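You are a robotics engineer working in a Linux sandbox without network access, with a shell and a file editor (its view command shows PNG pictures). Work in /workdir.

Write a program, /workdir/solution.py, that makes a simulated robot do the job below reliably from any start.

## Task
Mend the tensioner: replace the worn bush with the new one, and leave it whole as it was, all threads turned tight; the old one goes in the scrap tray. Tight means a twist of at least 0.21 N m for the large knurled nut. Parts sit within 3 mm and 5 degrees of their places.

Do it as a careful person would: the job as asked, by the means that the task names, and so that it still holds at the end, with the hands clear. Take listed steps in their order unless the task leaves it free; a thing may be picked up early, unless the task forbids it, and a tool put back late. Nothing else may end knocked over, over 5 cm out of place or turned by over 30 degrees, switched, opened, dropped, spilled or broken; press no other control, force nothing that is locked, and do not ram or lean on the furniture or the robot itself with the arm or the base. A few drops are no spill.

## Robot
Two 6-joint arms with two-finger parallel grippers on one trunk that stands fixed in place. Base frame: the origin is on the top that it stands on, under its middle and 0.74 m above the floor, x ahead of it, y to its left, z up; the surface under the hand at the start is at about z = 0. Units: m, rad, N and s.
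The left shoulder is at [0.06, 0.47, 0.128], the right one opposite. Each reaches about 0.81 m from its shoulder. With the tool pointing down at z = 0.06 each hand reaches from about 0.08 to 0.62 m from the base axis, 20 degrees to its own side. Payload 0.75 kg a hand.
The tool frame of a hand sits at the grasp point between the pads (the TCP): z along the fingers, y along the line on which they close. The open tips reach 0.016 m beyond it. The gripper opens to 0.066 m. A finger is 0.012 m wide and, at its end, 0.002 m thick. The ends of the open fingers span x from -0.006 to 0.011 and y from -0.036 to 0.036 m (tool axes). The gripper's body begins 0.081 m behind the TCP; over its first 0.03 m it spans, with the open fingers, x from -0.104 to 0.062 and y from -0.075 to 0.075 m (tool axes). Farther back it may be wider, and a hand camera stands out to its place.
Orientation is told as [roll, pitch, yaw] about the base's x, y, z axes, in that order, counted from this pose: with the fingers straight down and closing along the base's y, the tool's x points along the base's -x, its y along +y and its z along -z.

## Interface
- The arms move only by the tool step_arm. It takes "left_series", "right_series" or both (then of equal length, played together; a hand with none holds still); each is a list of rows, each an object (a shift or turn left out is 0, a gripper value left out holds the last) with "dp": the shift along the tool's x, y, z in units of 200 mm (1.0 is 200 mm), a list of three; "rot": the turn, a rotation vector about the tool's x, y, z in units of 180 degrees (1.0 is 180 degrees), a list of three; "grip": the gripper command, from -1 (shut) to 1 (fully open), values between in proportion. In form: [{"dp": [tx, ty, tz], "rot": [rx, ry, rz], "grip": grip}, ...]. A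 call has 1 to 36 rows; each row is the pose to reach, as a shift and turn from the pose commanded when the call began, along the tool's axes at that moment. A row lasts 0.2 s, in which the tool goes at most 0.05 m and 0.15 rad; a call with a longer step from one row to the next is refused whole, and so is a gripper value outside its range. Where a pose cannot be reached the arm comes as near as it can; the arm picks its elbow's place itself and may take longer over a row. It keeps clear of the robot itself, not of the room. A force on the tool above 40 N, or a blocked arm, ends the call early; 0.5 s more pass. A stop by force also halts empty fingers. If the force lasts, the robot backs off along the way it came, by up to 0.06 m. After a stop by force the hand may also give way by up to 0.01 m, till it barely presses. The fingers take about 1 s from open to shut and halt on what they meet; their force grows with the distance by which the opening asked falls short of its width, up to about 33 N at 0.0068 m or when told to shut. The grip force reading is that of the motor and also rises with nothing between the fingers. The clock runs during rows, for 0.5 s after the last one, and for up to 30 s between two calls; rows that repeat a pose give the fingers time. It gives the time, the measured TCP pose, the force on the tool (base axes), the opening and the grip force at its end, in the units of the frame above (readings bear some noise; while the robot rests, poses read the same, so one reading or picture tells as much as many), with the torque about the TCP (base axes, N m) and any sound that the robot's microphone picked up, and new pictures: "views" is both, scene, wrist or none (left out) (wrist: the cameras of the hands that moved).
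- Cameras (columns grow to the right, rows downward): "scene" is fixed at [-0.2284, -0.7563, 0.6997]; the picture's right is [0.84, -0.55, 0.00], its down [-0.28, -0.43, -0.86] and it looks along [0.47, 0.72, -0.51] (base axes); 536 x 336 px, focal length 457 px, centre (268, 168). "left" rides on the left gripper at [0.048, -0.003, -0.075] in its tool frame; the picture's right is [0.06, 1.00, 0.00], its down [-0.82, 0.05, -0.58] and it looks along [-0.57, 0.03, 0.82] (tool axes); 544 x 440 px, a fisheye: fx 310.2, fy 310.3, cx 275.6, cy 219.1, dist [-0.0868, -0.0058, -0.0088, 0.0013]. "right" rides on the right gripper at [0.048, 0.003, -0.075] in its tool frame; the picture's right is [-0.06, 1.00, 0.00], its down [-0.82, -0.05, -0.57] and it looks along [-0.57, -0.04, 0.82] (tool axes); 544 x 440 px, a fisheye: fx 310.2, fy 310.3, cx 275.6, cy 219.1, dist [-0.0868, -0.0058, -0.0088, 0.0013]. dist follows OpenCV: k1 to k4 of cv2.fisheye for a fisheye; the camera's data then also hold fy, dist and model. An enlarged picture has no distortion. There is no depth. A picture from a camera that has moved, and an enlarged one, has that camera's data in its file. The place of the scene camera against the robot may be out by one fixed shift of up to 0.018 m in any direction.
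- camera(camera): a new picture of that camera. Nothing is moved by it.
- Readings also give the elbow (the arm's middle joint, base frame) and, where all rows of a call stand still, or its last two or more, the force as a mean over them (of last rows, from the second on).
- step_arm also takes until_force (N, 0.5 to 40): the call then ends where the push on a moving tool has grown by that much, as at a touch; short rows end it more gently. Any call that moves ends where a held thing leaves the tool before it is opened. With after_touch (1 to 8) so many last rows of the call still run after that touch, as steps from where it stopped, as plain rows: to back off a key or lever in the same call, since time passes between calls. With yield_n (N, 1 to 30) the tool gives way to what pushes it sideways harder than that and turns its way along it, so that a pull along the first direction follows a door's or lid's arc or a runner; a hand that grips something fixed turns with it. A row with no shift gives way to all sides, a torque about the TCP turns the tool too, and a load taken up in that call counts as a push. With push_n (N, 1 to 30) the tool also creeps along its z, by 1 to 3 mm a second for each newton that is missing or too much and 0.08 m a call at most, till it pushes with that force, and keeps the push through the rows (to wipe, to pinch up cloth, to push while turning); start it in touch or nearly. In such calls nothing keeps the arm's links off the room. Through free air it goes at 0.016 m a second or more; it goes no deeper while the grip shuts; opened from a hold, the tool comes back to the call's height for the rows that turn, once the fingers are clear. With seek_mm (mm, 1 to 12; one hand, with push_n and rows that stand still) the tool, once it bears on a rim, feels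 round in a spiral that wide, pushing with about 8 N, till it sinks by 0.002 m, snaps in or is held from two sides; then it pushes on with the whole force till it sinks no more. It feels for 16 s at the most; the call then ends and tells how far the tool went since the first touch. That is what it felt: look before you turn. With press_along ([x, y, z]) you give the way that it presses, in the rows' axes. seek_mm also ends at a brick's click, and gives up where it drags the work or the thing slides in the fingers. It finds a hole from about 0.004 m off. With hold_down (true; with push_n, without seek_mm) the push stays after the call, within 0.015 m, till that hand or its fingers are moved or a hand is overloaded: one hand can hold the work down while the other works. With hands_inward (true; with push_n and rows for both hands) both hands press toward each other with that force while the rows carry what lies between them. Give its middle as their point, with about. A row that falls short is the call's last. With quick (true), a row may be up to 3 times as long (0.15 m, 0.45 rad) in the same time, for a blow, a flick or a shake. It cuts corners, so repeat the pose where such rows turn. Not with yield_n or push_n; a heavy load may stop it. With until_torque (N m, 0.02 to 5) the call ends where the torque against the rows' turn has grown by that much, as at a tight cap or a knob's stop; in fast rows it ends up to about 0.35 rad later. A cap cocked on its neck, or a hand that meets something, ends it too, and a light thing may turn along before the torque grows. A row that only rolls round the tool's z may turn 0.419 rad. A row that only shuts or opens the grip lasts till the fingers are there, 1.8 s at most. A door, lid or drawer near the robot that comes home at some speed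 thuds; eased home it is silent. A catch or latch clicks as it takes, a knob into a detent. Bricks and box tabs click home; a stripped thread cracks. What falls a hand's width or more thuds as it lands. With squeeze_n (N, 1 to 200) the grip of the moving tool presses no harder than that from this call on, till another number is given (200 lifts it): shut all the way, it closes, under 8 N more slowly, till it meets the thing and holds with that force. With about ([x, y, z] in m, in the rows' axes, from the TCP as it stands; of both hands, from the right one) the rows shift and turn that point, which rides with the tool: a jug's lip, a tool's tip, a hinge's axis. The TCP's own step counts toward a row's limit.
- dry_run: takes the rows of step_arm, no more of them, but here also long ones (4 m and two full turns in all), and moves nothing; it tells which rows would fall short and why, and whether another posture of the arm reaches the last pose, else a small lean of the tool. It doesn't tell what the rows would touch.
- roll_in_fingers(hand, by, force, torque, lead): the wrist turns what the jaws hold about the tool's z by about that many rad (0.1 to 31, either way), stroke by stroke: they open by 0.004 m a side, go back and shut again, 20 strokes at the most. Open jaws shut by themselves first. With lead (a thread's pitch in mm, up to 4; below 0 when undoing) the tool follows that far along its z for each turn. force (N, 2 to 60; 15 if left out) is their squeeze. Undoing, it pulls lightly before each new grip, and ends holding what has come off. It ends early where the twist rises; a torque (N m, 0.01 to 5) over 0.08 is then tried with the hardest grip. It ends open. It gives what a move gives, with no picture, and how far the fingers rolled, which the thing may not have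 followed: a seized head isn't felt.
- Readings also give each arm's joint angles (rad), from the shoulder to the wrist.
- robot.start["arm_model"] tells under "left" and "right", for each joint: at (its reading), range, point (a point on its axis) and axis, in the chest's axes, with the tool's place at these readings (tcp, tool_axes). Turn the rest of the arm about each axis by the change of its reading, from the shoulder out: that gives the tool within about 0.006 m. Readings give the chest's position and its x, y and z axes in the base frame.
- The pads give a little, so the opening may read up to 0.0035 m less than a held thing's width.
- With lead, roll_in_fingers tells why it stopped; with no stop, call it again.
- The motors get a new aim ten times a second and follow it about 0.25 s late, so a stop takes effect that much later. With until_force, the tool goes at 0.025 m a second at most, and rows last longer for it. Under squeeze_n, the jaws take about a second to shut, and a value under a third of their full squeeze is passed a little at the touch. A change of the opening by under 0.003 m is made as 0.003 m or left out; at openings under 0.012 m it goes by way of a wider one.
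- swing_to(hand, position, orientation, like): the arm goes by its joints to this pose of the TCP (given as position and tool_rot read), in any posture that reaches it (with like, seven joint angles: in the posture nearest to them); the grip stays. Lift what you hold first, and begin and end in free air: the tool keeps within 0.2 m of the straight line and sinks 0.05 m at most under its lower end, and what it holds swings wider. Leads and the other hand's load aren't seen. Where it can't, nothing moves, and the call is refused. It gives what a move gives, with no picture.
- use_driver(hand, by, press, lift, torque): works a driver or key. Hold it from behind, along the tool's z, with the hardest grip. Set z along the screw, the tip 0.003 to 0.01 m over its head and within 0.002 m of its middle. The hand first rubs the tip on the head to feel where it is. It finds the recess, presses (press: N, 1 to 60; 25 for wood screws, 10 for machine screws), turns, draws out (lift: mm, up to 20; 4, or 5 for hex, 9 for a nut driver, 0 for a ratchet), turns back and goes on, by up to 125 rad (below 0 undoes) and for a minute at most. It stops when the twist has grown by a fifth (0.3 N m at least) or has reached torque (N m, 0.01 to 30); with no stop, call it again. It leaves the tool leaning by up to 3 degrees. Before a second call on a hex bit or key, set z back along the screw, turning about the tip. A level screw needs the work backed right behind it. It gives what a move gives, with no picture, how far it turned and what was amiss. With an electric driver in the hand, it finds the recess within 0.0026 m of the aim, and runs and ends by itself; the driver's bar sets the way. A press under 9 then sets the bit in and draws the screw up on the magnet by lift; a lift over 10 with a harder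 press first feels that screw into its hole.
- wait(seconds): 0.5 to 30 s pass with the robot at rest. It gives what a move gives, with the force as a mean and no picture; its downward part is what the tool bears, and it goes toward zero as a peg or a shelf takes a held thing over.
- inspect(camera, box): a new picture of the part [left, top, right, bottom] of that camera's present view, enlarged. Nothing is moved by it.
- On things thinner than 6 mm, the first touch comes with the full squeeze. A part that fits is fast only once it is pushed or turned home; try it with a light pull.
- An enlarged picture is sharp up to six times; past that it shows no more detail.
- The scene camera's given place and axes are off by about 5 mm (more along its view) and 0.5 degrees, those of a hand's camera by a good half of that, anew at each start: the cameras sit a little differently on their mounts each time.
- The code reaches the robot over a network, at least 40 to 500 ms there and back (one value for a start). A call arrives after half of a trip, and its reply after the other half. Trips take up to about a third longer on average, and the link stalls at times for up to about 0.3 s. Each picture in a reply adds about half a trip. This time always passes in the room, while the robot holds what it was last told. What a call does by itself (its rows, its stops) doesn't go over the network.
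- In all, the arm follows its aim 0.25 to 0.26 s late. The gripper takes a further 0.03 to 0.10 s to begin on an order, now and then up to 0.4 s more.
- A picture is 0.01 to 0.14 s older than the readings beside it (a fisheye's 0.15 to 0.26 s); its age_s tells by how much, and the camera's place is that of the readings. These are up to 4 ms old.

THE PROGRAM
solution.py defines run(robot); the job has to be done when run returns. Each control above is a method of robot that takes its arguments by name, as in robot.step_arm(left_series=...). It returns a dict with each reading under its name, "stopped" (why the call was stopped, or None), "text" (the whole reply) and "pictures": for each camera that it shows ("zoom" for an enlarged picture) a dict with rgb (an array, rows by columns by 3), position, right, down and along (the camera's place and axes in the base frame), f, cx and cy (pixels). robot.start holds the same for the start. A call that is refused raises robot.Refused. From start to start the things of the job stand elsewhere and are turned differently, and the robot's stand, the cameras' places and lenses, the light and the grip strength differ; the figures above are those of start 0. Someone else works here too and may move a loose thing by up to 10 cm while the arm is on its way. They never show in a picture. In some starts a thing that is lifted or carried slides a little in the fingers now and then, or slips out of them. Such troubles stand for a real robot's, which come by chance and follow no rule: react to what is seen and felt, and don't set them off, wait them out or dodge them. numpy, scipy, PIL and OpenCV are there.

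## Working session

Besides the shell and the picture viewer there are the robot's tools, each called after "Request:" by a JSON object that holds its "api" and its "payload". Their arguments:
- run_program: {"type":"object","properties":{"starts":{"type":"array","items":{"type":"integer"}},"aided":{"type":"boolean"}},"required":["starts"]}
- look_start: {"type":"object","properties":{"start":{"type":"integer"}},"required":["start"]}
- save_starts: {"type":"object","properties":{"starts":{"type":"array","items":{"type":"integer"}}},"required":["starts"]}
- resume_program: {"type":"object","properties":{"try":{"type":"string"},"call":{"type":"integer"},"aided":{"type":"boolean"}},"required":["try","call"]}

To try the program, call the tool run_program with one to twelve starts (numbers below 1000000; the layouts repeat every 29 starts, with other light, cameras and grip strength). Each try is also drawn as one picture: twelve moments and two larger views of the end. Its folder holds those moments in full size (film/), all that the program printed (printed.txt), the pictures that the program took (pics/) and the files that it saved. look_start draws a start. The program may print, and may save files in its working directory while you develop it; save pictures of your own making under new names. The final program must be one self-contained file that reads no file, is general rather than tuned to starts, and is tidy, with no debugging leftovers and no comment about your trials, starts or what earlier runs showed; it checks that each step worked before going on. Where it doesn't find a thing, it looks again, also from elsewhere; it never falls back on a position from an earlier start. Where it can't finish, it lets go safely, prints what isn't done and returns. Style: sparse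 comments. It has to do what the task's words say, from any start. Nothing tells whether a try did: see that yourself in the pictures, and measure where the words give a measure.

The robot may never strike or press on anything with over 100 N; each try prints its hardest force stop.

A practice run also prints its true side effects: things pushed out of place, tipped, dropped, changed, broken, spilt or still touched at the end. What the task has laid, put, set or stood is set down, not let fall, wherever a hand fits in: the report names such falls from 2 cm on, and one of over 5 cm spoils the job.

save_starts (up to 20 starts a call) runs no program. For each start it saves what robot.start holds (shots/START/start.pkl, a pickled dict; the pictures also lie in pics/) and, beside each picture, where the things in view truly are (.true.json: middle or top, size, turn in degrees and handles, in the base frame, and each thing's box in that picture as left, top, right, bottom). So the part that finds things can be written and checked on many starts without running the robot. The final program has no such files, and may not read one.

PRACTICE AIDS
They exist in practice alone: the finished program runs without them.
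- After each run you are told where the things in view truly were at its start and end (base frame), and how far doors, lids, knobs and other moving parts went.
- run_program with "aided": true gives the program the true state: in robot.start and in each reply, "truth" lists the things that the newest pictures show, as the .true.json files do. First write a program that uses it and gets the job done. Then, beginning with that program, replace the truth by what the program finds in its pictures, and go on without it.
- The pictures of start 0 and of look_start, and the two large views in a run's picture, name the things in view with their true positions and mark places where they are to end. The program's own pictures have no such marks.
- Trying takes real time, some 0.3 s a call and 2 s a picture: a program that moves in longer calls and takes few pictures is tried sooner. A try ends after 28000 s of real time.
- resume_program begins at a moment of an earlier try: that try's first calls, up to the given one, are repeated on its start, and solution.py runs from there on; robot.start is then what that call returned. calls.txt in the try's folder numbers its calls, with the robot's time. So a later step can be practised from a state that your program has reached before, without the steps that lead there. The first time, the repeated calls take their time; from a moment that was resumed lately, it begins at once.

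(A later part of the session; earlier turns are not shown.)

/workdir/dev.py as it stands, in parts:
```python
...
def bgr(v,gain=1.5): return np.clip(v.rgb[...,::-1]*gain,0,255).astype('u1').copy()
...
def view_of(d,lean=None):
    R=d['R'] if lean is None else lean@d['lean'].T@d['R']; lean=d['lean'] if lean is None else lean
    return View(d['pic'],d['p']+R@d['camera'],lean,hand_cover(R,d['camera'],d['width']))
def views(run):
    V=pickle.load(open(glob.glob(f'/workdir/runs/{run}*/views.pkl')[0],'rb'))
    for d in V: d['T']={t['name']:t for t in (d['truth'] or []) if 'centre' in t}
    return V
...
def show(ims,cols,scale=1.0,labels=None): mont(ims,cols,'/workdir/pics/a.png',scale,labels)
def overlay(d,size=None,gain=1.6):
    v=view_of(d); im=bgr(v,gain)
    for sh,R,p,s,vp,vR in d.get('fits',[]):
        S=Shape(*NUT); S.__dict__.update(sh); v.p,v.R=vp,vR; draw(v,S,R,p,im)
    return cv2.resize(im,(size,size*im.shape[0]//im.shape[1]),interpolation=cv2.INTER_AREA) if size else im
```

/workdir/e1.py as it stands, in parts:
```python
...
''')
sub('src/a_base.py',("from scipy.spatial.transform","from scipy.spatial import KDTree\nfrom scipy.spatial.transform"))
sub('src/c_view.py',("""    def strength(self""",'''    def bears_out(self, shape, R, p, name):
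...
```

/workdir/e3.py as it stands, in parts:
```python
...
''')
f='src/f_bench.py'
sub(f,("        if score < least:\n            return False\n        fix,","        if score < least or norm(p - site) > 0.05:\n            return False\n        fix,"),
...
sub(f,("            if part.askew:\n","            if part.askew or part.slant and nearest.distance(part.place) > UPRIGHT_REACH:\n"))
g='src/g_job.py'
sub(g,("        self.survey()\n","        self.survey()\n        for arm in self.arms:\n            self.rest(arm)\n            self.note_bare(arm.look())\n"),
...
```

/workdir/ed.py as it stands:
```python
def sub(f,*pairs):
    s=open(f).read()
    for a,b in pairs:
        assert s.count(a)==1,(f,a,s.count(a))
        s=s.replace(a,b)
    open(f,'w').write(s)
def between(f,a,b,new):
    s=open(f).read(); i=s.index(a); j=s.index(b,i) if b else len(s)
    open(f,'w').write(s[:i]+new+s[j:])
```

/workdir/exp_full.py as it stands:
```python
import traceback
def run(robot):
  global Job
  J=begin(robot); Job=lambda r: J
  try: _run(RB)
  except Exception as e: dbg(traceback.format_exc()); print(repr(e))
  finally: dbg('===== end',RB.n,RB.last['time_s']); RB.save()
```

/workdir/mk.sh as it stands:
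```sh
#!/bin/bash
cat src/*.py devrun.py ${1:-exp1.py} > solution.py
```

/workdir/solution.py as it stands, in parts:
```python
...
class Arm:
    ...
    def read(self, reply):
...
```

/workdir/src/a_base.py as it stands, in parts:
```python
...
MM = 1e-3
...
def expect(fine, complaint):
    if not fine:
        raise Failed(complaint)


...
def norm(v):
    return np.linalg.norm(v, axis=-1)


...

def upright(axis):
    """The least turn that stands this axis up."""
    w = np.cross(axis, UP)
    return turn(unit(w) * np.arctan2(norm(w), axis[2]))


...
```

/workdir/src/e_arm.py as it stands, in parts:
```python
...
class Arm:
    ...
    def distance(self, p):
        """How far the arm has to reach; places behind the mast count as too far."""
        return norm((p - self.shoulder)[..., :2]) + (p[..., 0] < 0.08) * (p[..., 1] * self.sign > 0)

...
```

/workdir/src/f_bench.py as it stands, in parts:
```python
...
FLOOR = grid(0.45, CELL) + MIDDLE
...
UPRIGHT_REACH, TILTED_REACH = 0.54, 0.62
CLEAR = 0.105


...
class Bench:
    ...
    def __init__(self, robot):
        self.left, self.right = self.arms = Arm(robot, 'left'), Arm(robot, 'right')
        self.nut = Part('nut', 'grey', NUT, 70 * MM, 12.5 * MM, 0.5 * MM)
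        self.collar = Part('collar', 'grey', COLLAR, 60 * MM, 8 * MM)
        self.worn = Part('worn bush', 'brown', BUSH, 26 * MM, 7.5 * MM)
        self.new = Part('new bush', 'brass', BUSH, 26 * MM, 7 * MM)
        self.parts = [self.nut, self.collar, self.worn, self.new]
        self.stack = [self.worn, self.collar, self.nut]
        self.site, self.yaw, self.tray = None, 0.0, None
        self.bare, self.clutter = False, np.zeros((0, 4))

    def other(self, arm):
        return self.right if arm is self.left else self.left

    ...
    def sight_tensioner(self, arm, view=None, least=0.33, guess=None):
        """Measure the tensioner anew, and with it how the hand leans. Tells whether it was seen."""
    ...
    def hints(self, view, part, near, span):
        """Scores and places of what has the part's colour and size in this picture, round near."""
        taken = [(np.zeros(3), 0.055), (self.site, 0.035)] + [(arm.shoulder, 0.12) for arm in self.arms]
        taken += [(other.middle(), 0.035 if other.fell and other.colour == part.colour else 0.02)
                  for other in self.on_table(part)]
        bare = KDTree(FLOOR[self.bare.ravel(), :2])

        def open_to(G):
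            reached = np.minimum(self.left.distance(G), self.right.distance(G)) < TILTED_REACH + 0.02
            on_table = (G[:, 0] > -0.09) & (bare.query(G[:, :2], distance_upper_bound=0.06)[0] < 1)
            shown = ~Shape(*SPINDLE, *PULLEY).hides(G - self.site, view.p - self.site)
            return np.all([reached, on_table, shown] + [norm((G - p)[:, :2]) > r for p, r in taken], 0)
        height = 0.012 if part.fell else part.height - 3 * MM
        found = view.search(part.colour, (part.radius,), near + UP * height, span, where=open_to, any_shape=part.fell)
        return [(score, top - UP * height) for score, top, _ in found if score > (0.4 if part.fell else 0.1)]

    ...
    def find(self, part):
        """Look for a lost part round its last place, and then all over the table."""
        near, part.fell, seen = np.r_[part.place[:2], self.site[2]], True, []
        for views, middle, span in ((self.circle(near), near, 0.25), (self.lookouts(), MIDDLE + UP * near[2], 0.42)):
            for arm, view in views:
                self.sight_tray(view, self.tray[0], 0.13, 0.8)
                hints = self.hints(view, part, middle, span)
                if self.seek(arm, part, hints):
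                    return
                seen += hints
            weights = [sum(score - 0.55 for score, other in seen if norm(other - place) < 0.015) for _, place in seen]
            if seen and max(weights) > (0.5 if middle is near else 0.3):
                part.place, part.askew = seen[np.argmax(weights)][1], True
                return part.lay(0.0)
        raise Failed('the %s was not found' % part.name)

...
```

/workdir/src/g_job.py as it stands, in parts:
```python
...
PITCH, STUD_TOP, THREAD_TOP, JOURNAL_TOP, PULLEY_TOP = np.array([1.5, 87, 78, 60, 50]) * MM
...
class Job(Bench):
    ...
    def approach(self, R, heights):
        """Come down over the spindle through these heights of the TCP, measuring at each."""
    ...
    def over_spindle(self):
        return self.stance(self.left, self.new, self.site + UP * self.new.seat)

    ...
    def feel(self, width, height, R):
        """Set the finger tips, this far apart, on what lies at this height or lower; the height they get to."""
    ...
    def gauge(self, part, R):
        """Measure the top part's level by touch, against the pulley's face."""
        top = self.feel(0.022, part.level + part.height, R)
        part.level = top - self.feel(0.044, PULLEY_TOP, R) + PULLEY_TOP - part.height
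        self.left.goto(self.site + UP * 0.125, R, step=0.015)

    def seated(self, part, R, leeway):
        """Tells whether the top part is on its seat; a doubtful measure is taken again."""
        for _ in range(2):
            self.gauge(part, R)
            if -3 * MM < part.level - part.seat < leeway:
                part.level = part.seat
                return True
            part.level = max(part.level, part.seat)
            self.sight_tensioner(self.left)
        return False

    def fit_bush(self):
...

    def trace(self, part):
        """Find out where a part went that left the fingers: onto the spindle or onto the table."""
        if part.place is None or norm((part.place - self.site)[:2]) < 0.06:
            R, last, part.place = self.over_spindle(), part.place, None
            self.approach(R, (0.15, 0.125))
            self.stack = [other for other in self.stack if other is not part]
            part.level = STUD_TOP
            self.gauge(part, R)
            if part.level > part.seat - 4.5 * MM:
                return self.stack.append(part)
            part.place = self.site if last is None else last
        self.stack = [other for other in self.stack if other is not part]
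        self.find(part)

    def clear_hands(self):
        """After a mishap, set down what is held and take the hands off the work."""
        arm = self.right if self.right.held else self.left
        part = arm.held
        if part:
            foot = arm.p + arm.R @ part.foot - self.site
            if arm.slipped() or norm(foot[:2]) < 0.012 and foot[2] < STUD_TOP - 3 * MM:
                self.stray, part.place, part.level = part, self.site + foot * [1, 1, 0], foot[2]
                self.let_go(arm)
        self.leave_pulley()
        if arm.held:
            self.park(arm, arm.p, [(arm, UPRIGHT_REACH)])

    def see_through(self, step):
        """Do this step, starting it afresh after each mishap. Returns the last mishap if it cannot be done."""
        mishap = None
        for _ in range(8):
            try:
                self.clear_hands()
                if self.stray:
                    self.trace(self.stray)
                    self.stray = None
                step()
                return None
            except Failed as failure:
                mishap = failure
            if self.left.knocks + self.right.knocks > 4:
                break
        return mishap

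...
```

```bash
cd /workdir && ls runs | grep 051 && cat L.sh S.py dev.py off.py t18.py ed.py && ./L.sh 051_start2126 "scrap_bush" 25
```

```text
051_start2117
051_start2118
051_start2122
051_start2126
051_start2129
051_start2131
051_start2132
051_start2133
051_start2140
051_start2145
#!/bin/bash
# L.sh run from-pattern nlines
sed -n "/$2/,\$p" runs/$1/dbg.txt | grep -v -E '^   [PT] |^    s' | sed 's/(left hand)//; s/(right hand)//; s/; the commanded pose is now the measured one//' | cut -c1-${4:-135} | head -${3:-30}
#!/usr/bin/env python3
import sys,glob,re
cap=int(sys.argv[2]) if len(sys.argv)>2 else 600
for d in sorted(glob.glob('runs/%s*'%sys.argv[1])):
    out=[]
    for l in open(d+'/dbg.txt'):
        if not re.match(r'##|STOP|REACH|\w*Error',l) or re.search('torque|left the tool',l): continue
        l=re.sub(r' +',' ',l.strip().replace('## ','').replace('new bush','B').replace('worn bush','W').replace('[ ','['))
        if not l.startswith('twist'): l=re.sub(r'\.\d*','',l)
        if l.startswith(('STOP','REACH')): l=' '.join(l.split()[:2])
        l=l.replace(' slipped out of the fingers',' slipped')[:52]
        key=re.sub(r'[-\d ]','',l)
        if key in [o[0] for o in out[-2:]] and l.startswith(('STOP','REACH')): continue
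        out.append((key,l))
    s='|'.join(o[1] for o in out)
    print(d[5:].replace('_start','_'),s[:cap]+('...' if len(s)>cap else ''))
import pickle,glob,sys,time
for _f in sorted(glob.glob('/workdir/src/*.py')): exec(compile(open(_f).read(),_f,'exec'))
from mont import mont
np.set_printoptions(precision=2,suppress=True,linewidth=200)
def bgr(v,gain=1.5): return np.clip(v.rgb[...,::-1]*gain,0,255).astype('u1').copy()
def dots(im,uv,col=(0,255,0),r=10):
    for u in np.reshape(uv,(-1,2)): cv2.circle(im,tuple(np.round(np.clip(u,-1e4,1e4)*16).astype(int)),r,col,-1,cv2.LINE_AA,4)
    return im
def draw(v,shape,R,p,im=None,col=(0,255,0)): return dots(bgr(v) if im is None else im,v.outline(shape,R,p)[2],col)
def view_of(d,lean=None):
    R=d['R'] if lean is None else lean@d['lean'].T@d['R']; lean=d['lean'] if lean is None else lean
    return View(d['pic'],d['p']+R@d['camera'],lean,hand_cover(R,d['camera'],d['width']))
def views(run):
    V=pickle.load(open(glob.glob(f'/workdir/runs/{run}*/views.pkl')[0],'rb'))
    for d in V: d['T']={t['name']:t for t in (d['truth'] or []) if 'centre' in t}
    return V
def runs(prefix): return sorted(f.split('/')[-1] for f in glob.glob(f'/workdir/runs/{prefix}*'))
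def show(ims,cols,scale=1.0,labels=None): mont(ims,cols,'/workdir/pics/a.png',scale,labels)
def overlay(d,size=None,gain=1.6):
    v=view_of(d); im=bgr(v,gain)
    for sh,R,p,s,vp,vR in d.get('fits',[]):
        S=Shape(*NUT); S.__dict__.update(sh); v.p,v.R=vp,vR; draw(v,S,R,p,im)
    return cv2.resize(im,(size,size*im.shape[0]//im.shape[1]),interpolation=cv2.INTER_AREA) if size else im
from dev import *
class Fake:
    Refused=Exception
def job(run,n=None):
    f=Fake(); f.start=pickle.load(open(f'runs/{run}/base.pkl','rb')); J=Job(f); St=pickle.load(open(f'runs/{run}/states.pkl','rb'))
    S=pickle.loads(St[max(St) if n is None else n])
    for A,d in zip(J.arms,S['arms']): A.__dict__.update(d); A.held=None
    for P,d in zip(J.parts,S['parts']): P.__dict__.update(d); P.lay(P.slant)
    J.stack=[J.parts[i] for i in S['stack']]; J.__dict__.update(S['rest']); return J
from off import *
import re
from multiprocessing import Pool
TRUE={('050_start2088','collar'):(157,221),('050_start2094','nut'):None,('050_start2102','nut'):(-10,-350),('049_start2059','nut'):None}
def episodes(run):
    H=[]; seen=set()
    for l in open(f'runs/{run}/dbg.txt'):
        m=re.match(r'  hints v(\d+) (.*)',l)
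        if m: H.append((int(m[1]),m[2]))
        if re.match('## (FAILED|no pick)|=====',l): H=[]
        m=re.match(r'## found ([a-z ]+) \[ *(\S+) +(\S+) .*\] (\S+)',l)
        if m:
            key=(run,m[1]); p=TRUE.get(key,(float(m[2]),float(m[3])))
            if key not in seen or key not in TRUE: yield m[1],p,H[:8],float(m[4])
            seen.add(key); H=[]
def do(run):
    out=[]; V=views(run); table=view_of(V[0]).balance(None); St=sorted(pickle.load(open(f'runs/{run}/states.pkl','rb')))
    for name,p,H,slant in episodes(run):
        row=[]
        for i,old in H:
            d=V[i]; J=job(run,max(n for n in St if n<=d['n'])); P=[x for x in J.parts if x.name==name][0]; P.fell=True
            v=view_of(d); v.balance(table); near=np.r_[np.array(p)*MM,J.site[2]] if p else J.site
            h=J.hints(v,P,near,0.25)
            row.append(','.join('%s%d'%('*' if p and norm((q-near)[:2])<0.022 else '',s*100) for s,q in h) or '-')
        out.append('%s %s %.0f: %s'%(run[-4:],name[:4],slant,' | '.join(row)))
    return out
if __name__=='__main__':
    with Pool(6) as pool:
        for o in pool.map(do,runs('050')+runs('045')+['043_start2040']):
            for l in o: print(l)
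def sub(f,*pairs):
    s=open(f).read()
    for a,b in pairs:
        assert s.count(a)==1,(f,a,s.count(a))
        s=s.replace(a,b)
    open(f,'w').write(s)
def between(f,a,b,new):
    s=open(f).read(); i=s.index(a); j=s.index(b,i) if b else len(s)
    open(f,'w').write(s[:i]+new+s[j:])
===== scrap_bush call 261 t 395.1
  sight v69 worn bush False [132.49 -36.37  -0.21]   0.26
  hints v70 [('0.13', array([100., -55.]))]
  sight v71 worn bush False [100.09 -54.77  -0.21]   0.10
  tray True [ 270.  -104.    -4.8]
  hints v72 [('0.52', array([130., -47.]))]
  sight v73 worn bush False [130.09 -46.77  -0.21]  slant 0 yaw -82 0.16
  tray True [265.  -93.   -4.8]
  hints v74 [('0.45', array([132., -39.]))]
  sight v75 worn bush False [132.09 -38.77  -0.21]  slant 0 yaw -82 0.33
  tray False [265.  -93.   -4.8]
  hints v76 [('0.44', array([ 210., -115.]))]
  sight v77 worn bush False [ 210.09 -114.77   -0.21]  slant 0 yaw -82 0.22
  tray False [265.  -93.   -4.8]
  hints v78 [('0.44', array([136., -41.]))]
  sight v79 worn bush False [136.09 -40.77  -0.21]  slant 0 yaw -82 0.29
  tray True [ 276.  -118.    -4.8]
  hints v80 []
  tray False [ 276.  -118.    -4.8]
  hints v81 []
  tray True [ 267.  -107.    -4.8]
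  hints v82 [('0.66', array([138., -62.]))]
  sight v83 worn bush False [137.6  -62.4   -0.21]  slant 0 yaw -82 0.19
 goto False [-38.38 270.06   0.19] l #292 t461 p[281.6 320.1 300.2] w48.1 F[ 4.  -2.8  3.3] T[ 0.09  0.2  -0.04]
  tray True [ 262.  -116.    -4.8]
```

```bash
cd /workdir && sed -n '/take_out_bush/,/scrap_bush/p' runs/051_start2126/dbg.txt | grep -v '^    s' | tail -14 | cut -c1-170; grep -m3 survey runs/051_start2126/dbg.txt; cat > t19.py <<'E'
from off import *
V=views('051_start2126')
show([overlay(V[i],330) for i in (66,67,68,69,70,72,73,74,75,79,82,83)],4,labels=[str(i) for i in (66,67,68,69,70,72,73,74,75,79,82,83)])
E
python3 t19.py
```

```text
 goto True [-0.77  2.33 -3.41] l #237 t362 p[158.8  96.4 142.3] w31.0 F[-0.6 -1.4 -5.8] T[-0.22 -0.12 -0.01]
   P v65 0.31 d [3.18 0.23 0.06] [-0.09  3.09  0.  ]
  held [ 1.43  0.23 41.  ] [ 0.18  9.97 -0.01] []
 goto True [-1.14 -0.52  2.32] r #243 t369 p[150.8  51.1  86.7] w66.1 F[ 0.8  6.  -6.4] T[ 0.3  -0.06 -0.01]
 goto True [-0.27 -1.    2.55] r #245 t372 p[139.5 -18.3 111.9] w66.1 F[ 1.6  5.4 -6.9] T[ 0.25 -0.07  0.02]
   P v67 0.36 d [ 0.17 -0.16 -0.53] [-0.11  0.3   0.  ]
   P v67 0.39 d [-2.52 -0.25 -1.45] [ 0.16 -2.65  0.01]
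  held [ 0.49 -0.02 42.04] [ 0.02  0.32 -0.01] []
 goto True [-2.76 -1.02 -0.04] l #252 t386 p[132.3 -36.3  57.8] w31.0 F[-2.  12.3 -2. ] T[-0.22 -0.05  0.01]
 goto True [ 0.02  0.46 -3.39] l #260 t395 p[133.8 -33.6  83. ] w48.1 F[ 0.6 -1.2 -5.6] T[-0.24  0.02  0.02]
 set [ 0.14 -0.03 -0.  ] l #260 t395 p[133.8 -33.6  83. ] w48.1 F[ 0.6 -1.2 -5.6] T[-0.24  0.02  0.02]
   P v68 0.47 d [ 3.16 -0.82  4.48] [-0.23 -0.02 -0.  ]
  sight v68 worn bush True [132.85 -33.13  -1.01] [-0.36 -3.24  4.48]  0.47
===== scrap_bush call 261 t 395.1
 survey [164.05  96.    -4.8 ] [10.78  6.65  1.16] [array([ 1.03, -2.83,  0.  ]), array([-0.84,  3.27,  0.  ])] [ 0.08  0.13 -0.  ] [ 0.27 -0.09 -0.  ] -60
```

View /workdir/pics/a.png

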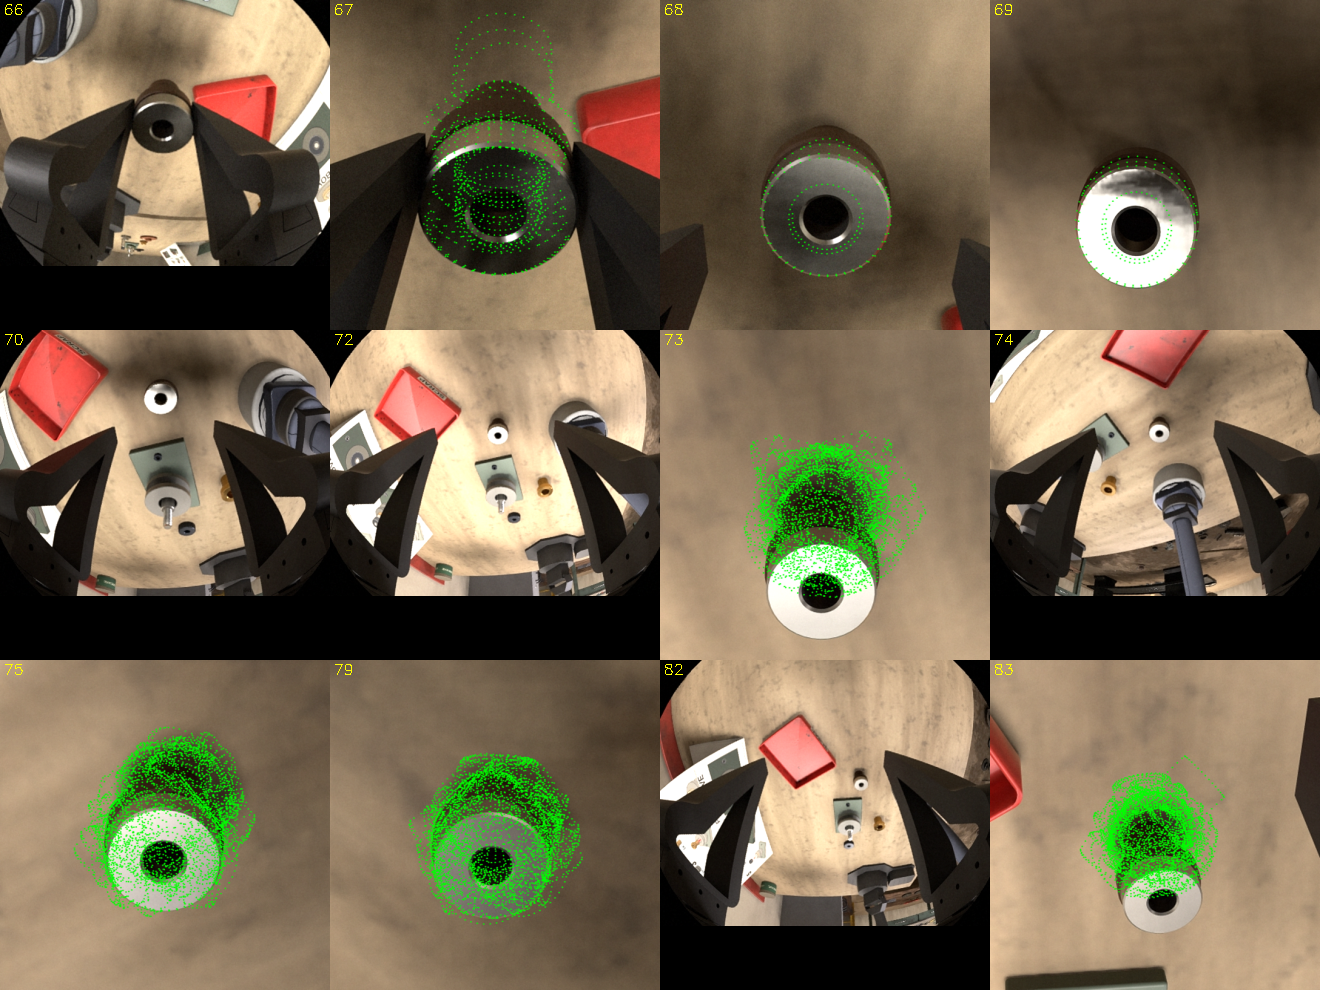

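```bash
cd /workdir && sed -n '/take_off_collar/,/scrap_bush/p' runs/051_start2126/dbg.txt | grep -v -E '^    s|^   [P] ' | cut -c1-150 | head -70
```

```text
===== take_off_collar call 85 t 142.7
   T v10 3 0.49 d [-0.03 -0.67 -0.16] [-0.22 -0.23 -0.07]
 goto True [ 1.74 -1.08 -0.45] l #89 t150 p[161.1  90.9  99.1] w46.1 F[ 0.6 -1.5  4.2] T[0.21 0.1  0.04]
   T v11 3 0.55 d [0.56 0.32 0.54] [ 0.13 -0.43  0.23]
 close collar True l #94 t155 p[160.6  91.2  78. ] w28.8 F[ 1.  -3.3  0.1] T[-0.25 -0.13 -0.01]
  held [ 1.59  0.1  17.82] [-0.1   0.23 -0.  ] []
## DROP collar at [-40.63  45.55]
## FAILED 105 the collar slipped out of the fingers
  tray False [271.  -95.   -4.8]
  hints v13 [('0.51', array([40., 38.])), ('0.42', array([  6., -84.])), ('0.41', array([176.,  22.]))]
  sight v14 collar False [39.78 38.16  0.06]  slant 0 yaw 25 0.12
  sight v15 collar False [  5.78 -83.84   0.06]  slant 0 yaw 25 0.36
  sight v16 collar False [175.78  22.16   0.06]  slant 0 yaw 25 0.28
  tray False [271.  -95.   -4.8]
  hints v17 [('0.70', array([ 66., 114.]))]
  sight v18 collar False [ 65.78 114.16   0.06]  slant 0 yaw 25 0.19
  tray False [271.  -95.   -4.8]
  hints v19 []
  tray True [246.  -92.   -4.8]
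  hints v20 []
  tray False [246.  -92.   -4.8]
  hints v21 [('0.40', array([166.,  46.]))]
  sight v22 collar False [165.78  46.16   0.06]  slant 0 yaw 25 0.18
  tray True [ 253.  -121.    -4.8]
  hints v23 [('0.53', array([ 367., -159.])), ('0.53', array([165., 149.])), ('0.41', array([153.,  37.]))]
  sight v24 collar False [ 367.   -159.      0.06]  slant 0 yaw 25 0.27
  sight v25 collar False [165.   149.     0.06]  slant 0 yaw 25 0.60
  sight v26 collar False [153.    37.     0.06]  slant 0 yaw 25 0.20
  tray True [268.  -94.   -4.8]
  hints v27 [('0.53', array([391.,  57.])), ('0.52', array([ 397., -127.])), ('0.45', array([ 383., -149.]))]
  sight v28 collar False [391.    57.     0.06]  slant 0 yaw 25 0.17
  sight v29 collar False [ 397.   -127.      0.06]  slant 0 yaw 25 0.29
  sight v30 collar False [ 383.   -149.      0.06]  slant 0 yaw 25 0.17
 goto False [-37.24 271.16   2.29] l #136 t223 p[282.8 321.2 302.3] w65.5 F[ 3.2 -2.6  2.2] T[0.15 0.2  0.01]
  tray True [ 267.  -103.    -4.8]
  hints v31 [('0.59', array([ 393., -103.])), ('0.58', array([ 397., -141.])), ('0.58', array([173., 185.]))]
  sight v32 collar False [ 393.   -103.      0.06]  slant 0 yaw 25 0.17
  sight v33 collar False [ 397.   -141.      0.06]  slant 0 yaw 25 0.30
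  sight v34 collar False [173.   185.     0.06]  slant 0 yaw 25 0.34
  tray False [ 267.  -103.    -4.8]
  hints v35 [('0.58', array([ 467., -251.])), ('0.58', array([ 431., -209.])), ('0.57', array([ 397., -191.]))]
  sight v36 collar False [ 467.   -251.      0.06]  slant 0 yaw 25 0.23
  sight v37 collar False [ 431.   -209.      0.06]  slant 0 yaw 25 0.26
  sight v38 collar False [ 397.   -191.      0.06]  slant 0 yaw 25 0.23
  tray False [ 267.  -103.    -4.8]
  hints v39 [('0.56', array([-65.,  37.])), ('0.54', array([ 537., -155.])), ('0.46', array([471.,  55.]))]
  sight v40 collar False [-65.    37.     0.06]  slant 0 yaw 25 0.36
  sight v41 collar False [ 537.   -155.      0.06]  slant 0 yaw 25 0.14
  sight v42 collar False [471.    55.     0.06]  slant 0 yaw 25 0.27
  tray False [ 267.  -103.    -4.8]
  hints v43 [('0.63', array([ 407., -231.])), ('0.60', array([ 431., -273.])), ('0.57', array([ 369., -167.]))]
  sight v44 collar False [ 407.   -231.      0.06]  slant 0 yaw 25 0.30
  sight v45 collar False [ 431.   -273.      0.06]  slant 0 yaw 25 0.18
  sight v46 collar False [ 369.   -167.      0.06]  slant 0 yaw 25 0.21
  tray True [ 262.  -120.    -4.8]
  hints v47 [('0.63', array([ 61., -27.])), ('0.58', array([23., 57.])), ('0.55', array([399.,  57.]))]
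  sight v48 collar False [ 61.   -27.     0.06]  slant 0 yaw 25 0.45
  sight v49 collar False [23.   57.    0.06]  slant 0 yaw 25 0.20
  sight v50 collar False [399.    57.     0.06]  slant 0 yaw 25 0.27
  tray True [ 253.  -109.    -4.8]
  hints v51 [('0.57', array([ 429., -189.])), ('0.56', array([ 457., -213.])), ('0.55', array([ 377., -153.]))]
  sight v52 collar False [ 429.   -189.      0.06]  slant 0 yaw 25 0.34
  sight v53 collar False [ 457.   -213.      0.06]  slant 0 yaw 25 0.27
  sight v54 collar False [ 377.   -153.      0.06]  slant 0 yaw 25 0.23
  tray True [272.  -90.   -4.8]
  hints v55 [('0.53', array([ 395., -127.])), ('0.47', array([397., -89.])), ('0.47', array([403.,  -7.]))]
  sight v56 collar True [ 395.   -127.      0.06] [ 2.62 -7.55  0.78] slant 90 yaw 93 0.60
## found collar [ 397.62 -134.55    0.84] 90.0 
===== take_out_bush call 175 t 276.1
   T v57 2 0.47 d [ 3.82 13.65 -2.21] [ 0.94 -0.43  3.85]
```

```bash
cd /workdir && sed -n '/DROP new bush/,$p' runs/051_start2117/dbg.txt | grep -v -E '^    s|^   [P] ' | cut -c1-130 | head -48; sed -n '/DROP new bush/,$p' runs/051_start2117/dbg.txt | grep -E '^    s|feel' | cut -c1-90 | head -24
```

```text
## DROP new bush at [-0.2  -0.59]
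## FAILED 423 the new bush slipped out of the fingers
   T v79 0 0.47 d [ 2.   -0.07  0.84] [ 0.62 -1.21 -0.24]
   T v80 0 0.49 d [-1.33 -0.42  0.26] [ 0.44 -1.    0.08]
  feel 120 -> 82.2
  feel 50 -> 49.4
 gauge new bush 49.7
   T v81 2 0.46 d [ 0.71  1.94 -1.31] [-2.42  1.89 -0.11]
  feel 83 -> 50.1
  feel 50 -> 50.2
  feel 50 -> 50.5
 gauge new bush 16.7
   T v82 2 0.43 d [ 0.21 -0.06  0.05] [ 1.05 -0.97  0.03]
  feel 59 -> 50.0
  feel 50 -> 50.1
 gauge new bush 16.9
   T v83 2 0.42 d [ 0.15 -0.35 -0.07] [ 0.02 -0.03  0.01]
   T v84 2 0.43 d [0.14 0.33 0.58] [-0.11  0.12 -0.12]
  feel 59 -> 49.2
  feel 49 -> 49.4
  feel 50 -> 49.7
 gauge new bush 16.7
   T v85 2 0.42 d [-0.12  0.09 -0.12] [ 0.04 -0.11 -0.  ]
  feel 59 -> 49.6
  feel 50 -> 49.5
 gauge new bush 17.1
   T v86 2 0.43 d [ 0.18 -0.13 -0.16] [ 0.08  0.07 -0.02]
   T v87 2 0.43 d [ 2.21  0.32 -0.95] [-0.77  3.82 -0.22]
  feel 59 -> 58.8
 goto True [-2.58 -0.3  -1.12] l #621 t867 p[160.9  78.5  71.1] w22.0 F[-0.7 -0.3 -5.4] T[-0.24 -0.01  0.04]
 goto True [-2.54 -0.21  0.04] l #625 t871 p[160.9  78.6  72.3] w22.4 F[-4.1  6.7 -0.8] T[-0.12 -0.06 -0.04]
  feel 51 -> 50.4
 goto True [-2.59  0.15 -1.93] l #630 t877 p[160.9  78.9  70.1] w22.4 F[-2.7 -1.9 -8.5] T[-0.2  -0.13 -0.01]
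  feel 50 -> 50.3
 gauge new bush 17.1
   T v88 2 0.45 d [-1.88  0.4  -0.97] [ 0.63 -3.92  0.75]
  feel 59 -> 50.7
  feel 50 -> 51.0
 gauge new bush 16.7
   T v89 2 0.42 d [-0.62 -0.82  1.23] [ 0.16  0.05 -0.42]
## FAILED 658 the new bush does not go home
   T v90 2 0.43 d [-0.23 -0.06  0.02] [-0.09  0.02 -0.12]
  feel 59 -> 49.6
  feel 50 -> 49.6
  feel 50 -> 50.1
 gauge new bush 16.5
   T v91 2 0.43 d [ 0.32  0.16 -0.06] [-0.03 -0.   -0.05]
  feel 59 -> 49.6
    s-3 f-0 [ 0.16 -0.79 -2.8 ]  [-0.2  1.3  1.8] -0.04
    s-3 f-0 [ 0.11 -0.17 -5.06]  [-0.2 -1.6  3.5] 0.01
    s-3 f-0 [-0.27  0.8  -8.67]  [ 0.2 -2.1  3.4] 0.0
    s-3 f-0 [ -0.19   0.29 -10.68]  [-0.1 -1.8  3.9] 0.01
    s-3 f-0 [ -0.08  -0.26 -12.65]  [-0.4 -1.1  4. ] 0.02
    s-3 f-0 [ -0.16   0.27 -14.89]  [-0.7 -1.1  3.9] -0.05
    s-3 f-0 [ -0.15   0.28 -16.92]  [-0.1 -0.9  2.9] 0.03
    s-3 f-0 [ -0.08   0.23 -19.09]  [ 0.5 -0.9  3.6] -0.01
    s-3 f-0 [ -0.33   0.31 -20.73]  [ 0.1 -1.1  2.9] 0.0
    s-3 f-0 [ -0.32   0.5  -23.44]  [ 0.3 -1.3  3. ] 0.03
    s-3 f-0 [ -0.23  -0.01 -25.8 ]  [ 0.7 -1.1  4.2] 0.0
    s-3 f-0 [ -0.27  -0.15 -27.77]  [ 1.  -1.6  4.2] 0.03
    s-3 f-0 [ -0.34   0.03 -29.96]  [ 0.  -1.8  3.9] 0.01
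    s-3 f-0 [ -0.35   0.41 -31.9 ]  [-0.1 -0.8  3.8] 0.04
    s-3 f-0 [ -0.44   0.81 -34.  ]  [ 0.  -2.3  3.9] 0.04
    s-3 f-0 [ -0.47   0.42 -36.38]  [0.3 0.1 3.4] 0.03
    s-3 f-0 [ -0.33   0.15 -38.34]  [-0.7 -0.2  3.9] 0.03
    s-3 f-0 [ -0.42   0.45 -40.63]  [ 0.1 -1.4  4.3] 0.06
    s-3 f-0 [ -0.43   0.47 -42.66]  [ 0.3 -0.4  4.6] 0.04
    s-3 f-0 [ -0.35  -0.65 -43.24]  [ 0.5 -1.7  6.7] 0.01
    s-3 f-2 [  0.04  -1.79 -43.36]  [ 2.2 -6.1 12.3] 0.0
  feel 120 -> 82.2
    s-3 f-0 [ 0.15 -0.2  -1.88]  [ 0.5 -2.4  3.7] -0.01
    s-3 f-0 [ 0.03  0.3  -3.81]  [-0.2 -1.3  3.8] -0.03
```

```bash
cd /workdir && cat > t19.py <<'E'
from off import *
V=views('051_start2117')
I=(77,78,79,80,81,82)
show([cv2.resize(bgr(view_of(V[i]))[40:400,90:450],(400,400)) for i in I],3,labels=[str(i) for i in I])
E
python3 t19.py
```

```text
(no output)
```

View /workdir/pics/a.png

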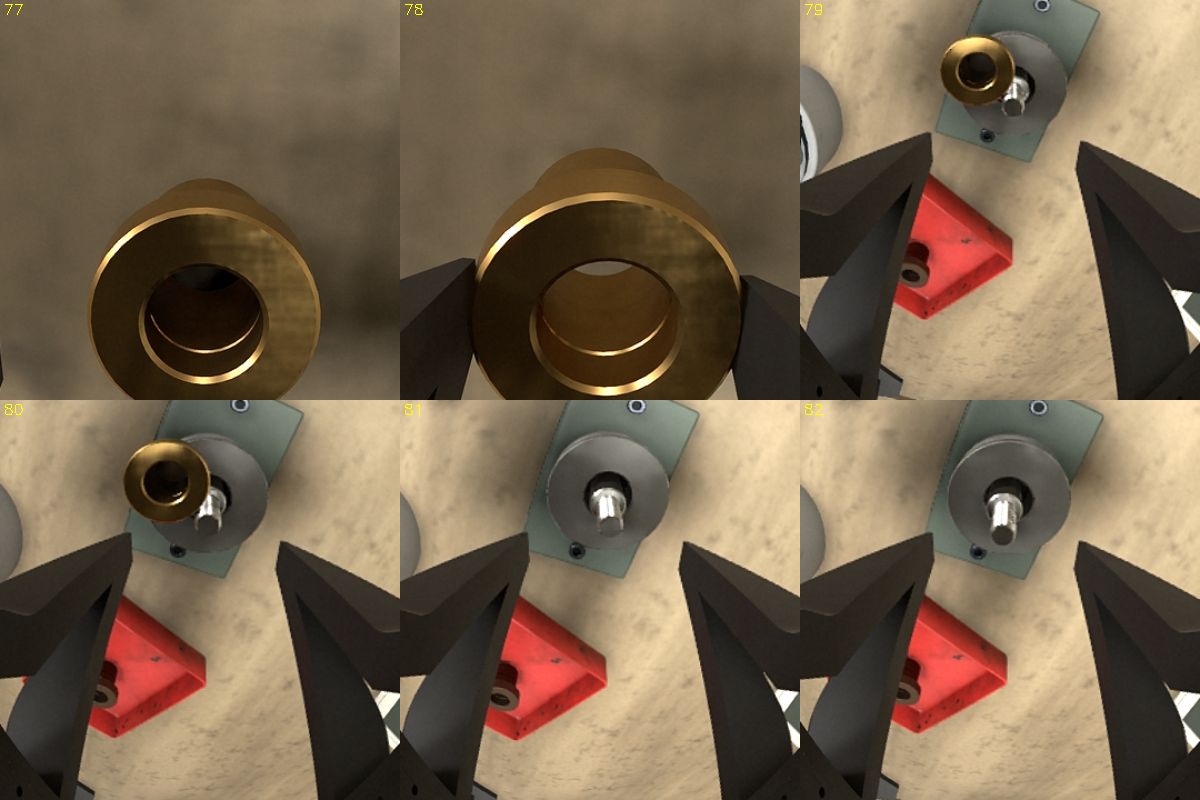

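```bash
cd /workdir && rm -rf src_ctx9 && cp -r src src_ctx9
python3 - <<'E'
from ed import *
sub('src/f_bench.py',
("""        bare = KDTree(FLOOR[self.bare.ravel(), :2])

        def open_to(G):
            reached = np.minimum(self.left.distance(G), self.right.distance(G)) < TILTED_REACH + 0.02
            on_table = (G[:, 0] > -0.09) & (bare.query(G[:, :2], distance_upper_bound=0.06)[0] < 1)
""","""
        def open_to(G):
            reached = np.minimum(self.left.distance(G), self.right.distance(G)) < TILTED_REACH + 0.02
            on_table = (G[:, 0] > -0.09) & close_to(G, FLOOR[self.bare.ravel()], 0.06) & ~close_to(G, self.clutter, 0.028)
"""),
("        self.bare, self.clutter = False, np.zeros((0, 4))\n","        self.bare, self.clutter, self.searches = False, np.zeros((0, 4)), 0\n"),
("""        near, part.fell, seen = np.r_[part.place[:2], self.site[2]], True, []
""","""        self.searches += 1
        expect(self.searches <= SEARCHES, 'the %s cannot be got back' % part.name)
        near, part.fell, seen = np.r_[part.place[:2], self.site[2]], True, []
"""),
("CLEAR = 0.105\n","CLEAR, SEARCHES = 0.105, 14\n"))
sub('src/a_base.py',("def upright(axis):",'''def close_to(points, others, distance):
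    """Tells which points lie within this level distance of any of the others."""
    return KDTree(others[:, :2]).query(points[:, :2], distance_upper_bound=distance)[0] < distance


def upright(axis):'''))
sub('src/g_job.py',
("top = self.feel(0.022, part.level + part.height, R)","top = self.feel(2 * part.radius - 6 * MM, part.level + part.height, R)"),
("""            part.level = max(part.level, part.seat)
            self.sight_tensioner(self.left)
        return False
""","""            missing, part.level = part.level < part.seat - 4.5 * MM, max(part.level, part.seat)
            self.sight_tensioner(self.left)
        if missing:
            self.stray = part
        expect(not missing, 'the %s is not on the spindle' % part.name)
        return False
"""),
("            if self.left.knocks + self.right.knocks > 4:","            if self.left.knocks + self.right.knocks > 4 or self.searches > SEARCHES:"))
between('src/g_job.py','    def trace(self, part):','    def clear_hands(self):','''    def on_spindle(self, part):
        """Feel, from two sides, whether the part rests on the spindle."""
        below = max([other.level + other.height for other in self.stack], default=PULLEY_TOP)
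        R, part.level = self.over_spindle(), STUD_TOP
        for _ in range(2):
            self.approach(R, (0.15, 0.125))
            self.gauge(part, R)
            if part.level + part.height < below + 4.5 * MM:
                return False
        return True

    def trace(self, part):
        """Find out where a part went that left the fingers: onto the spindle or onto the table."""
        self.stack = [other for other in self.stack if other is not part]
        last, part.place = self.site if part.place is None else part.place, None
        if norm((last - self.site)[:2]) < 0.09 and self.on_spindle(part):
            return self.stack.append(part)
        part.place = last
        self.find(part)

''')
E
sed -i 's/"""Feel, from two sides, whether/"""Feel twice whether/' src/g_job.py
python3 -c "
from dev import *
print(close_to(np.zeros((3,3)),np.zeros((0,4)),0.1), close_to(np.zeros((3,3)),np.zeros((2,4)),0.1))"; time python3 t18.py 2>&1 | cut -c1-150
```

```text
[False False False] [ True  True  True]
2088 nut 90: - | *91
2088 worn 78: *87,49
2088 new  180: *98,*58,*45
2088 coll 90: *78,48,44 | *85 | *67,66,46 | *74,51,44 | *61,43,40
2091 nut 90: *97,47
2091 coll 0: *59,54,52
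2091 worn 78: *93,54,*45
2091 worn 78: 83,50,42 | 79,53,48 | *98,58,*44 | *94,53
2091 new  180: *55 | *96,45
2091 coll 0: 74,*65,48 | 76,*66,55 | *65,59,51
2091 coll 0: *100,52,*52
2092 new  180: *96,*66,43
2092 worn 180: *91,45,43
2092 new  78: *92,40
2092 nut 0: 63,57,50 | *99,54,50
2094 nut 90: 49 | 75,52,45 | 53
2094 coll 0: *99,70,60
2094 worn 0: *91
2094 new  180: *95
2099 worn 78: *93,*56
2099 worn 0: *91
2099 new  180: *91
2102 nut 90: -
2108 coll 0: *88,60,60
2108 worn 78: *63,*41
2108 worn 78: 69,46 | 72,42,40 | *98,56,*48 | *85 | *88 | *88 | *97,59
2108 new  78: *75
2109 worn 180: - | *92,53,50
2109 new  180: *68,60
2109 nut 0: *99,59,*53
2112 worn 78: *93
2112 new  78: *97,60
2114 worn 180: *91
2114 new  78: *89
2030 new  0: - | *97
2047 coll 0: *99,61,55 | *100,63,58 | *98,63,56
2052 nut 0: *99,55,44
2083 coll 0: 76,45,45 | *98,92,68
2040 new  0: *99,*52
2040 new  78: - | *84
2040 new  78: - | *47 | *95,49
2040 coll 0: *100,74,*44 | *99,54,*48 | *98,61,54
real	0m25.943s
user	0m43.726s
sys	0m5.083s
```

```bash
cd /workdir && ./mk.sh exp_full.py && python3 -c "import ast;ast.parse(open('solution.py').read())"
```

```text
(no output)
```

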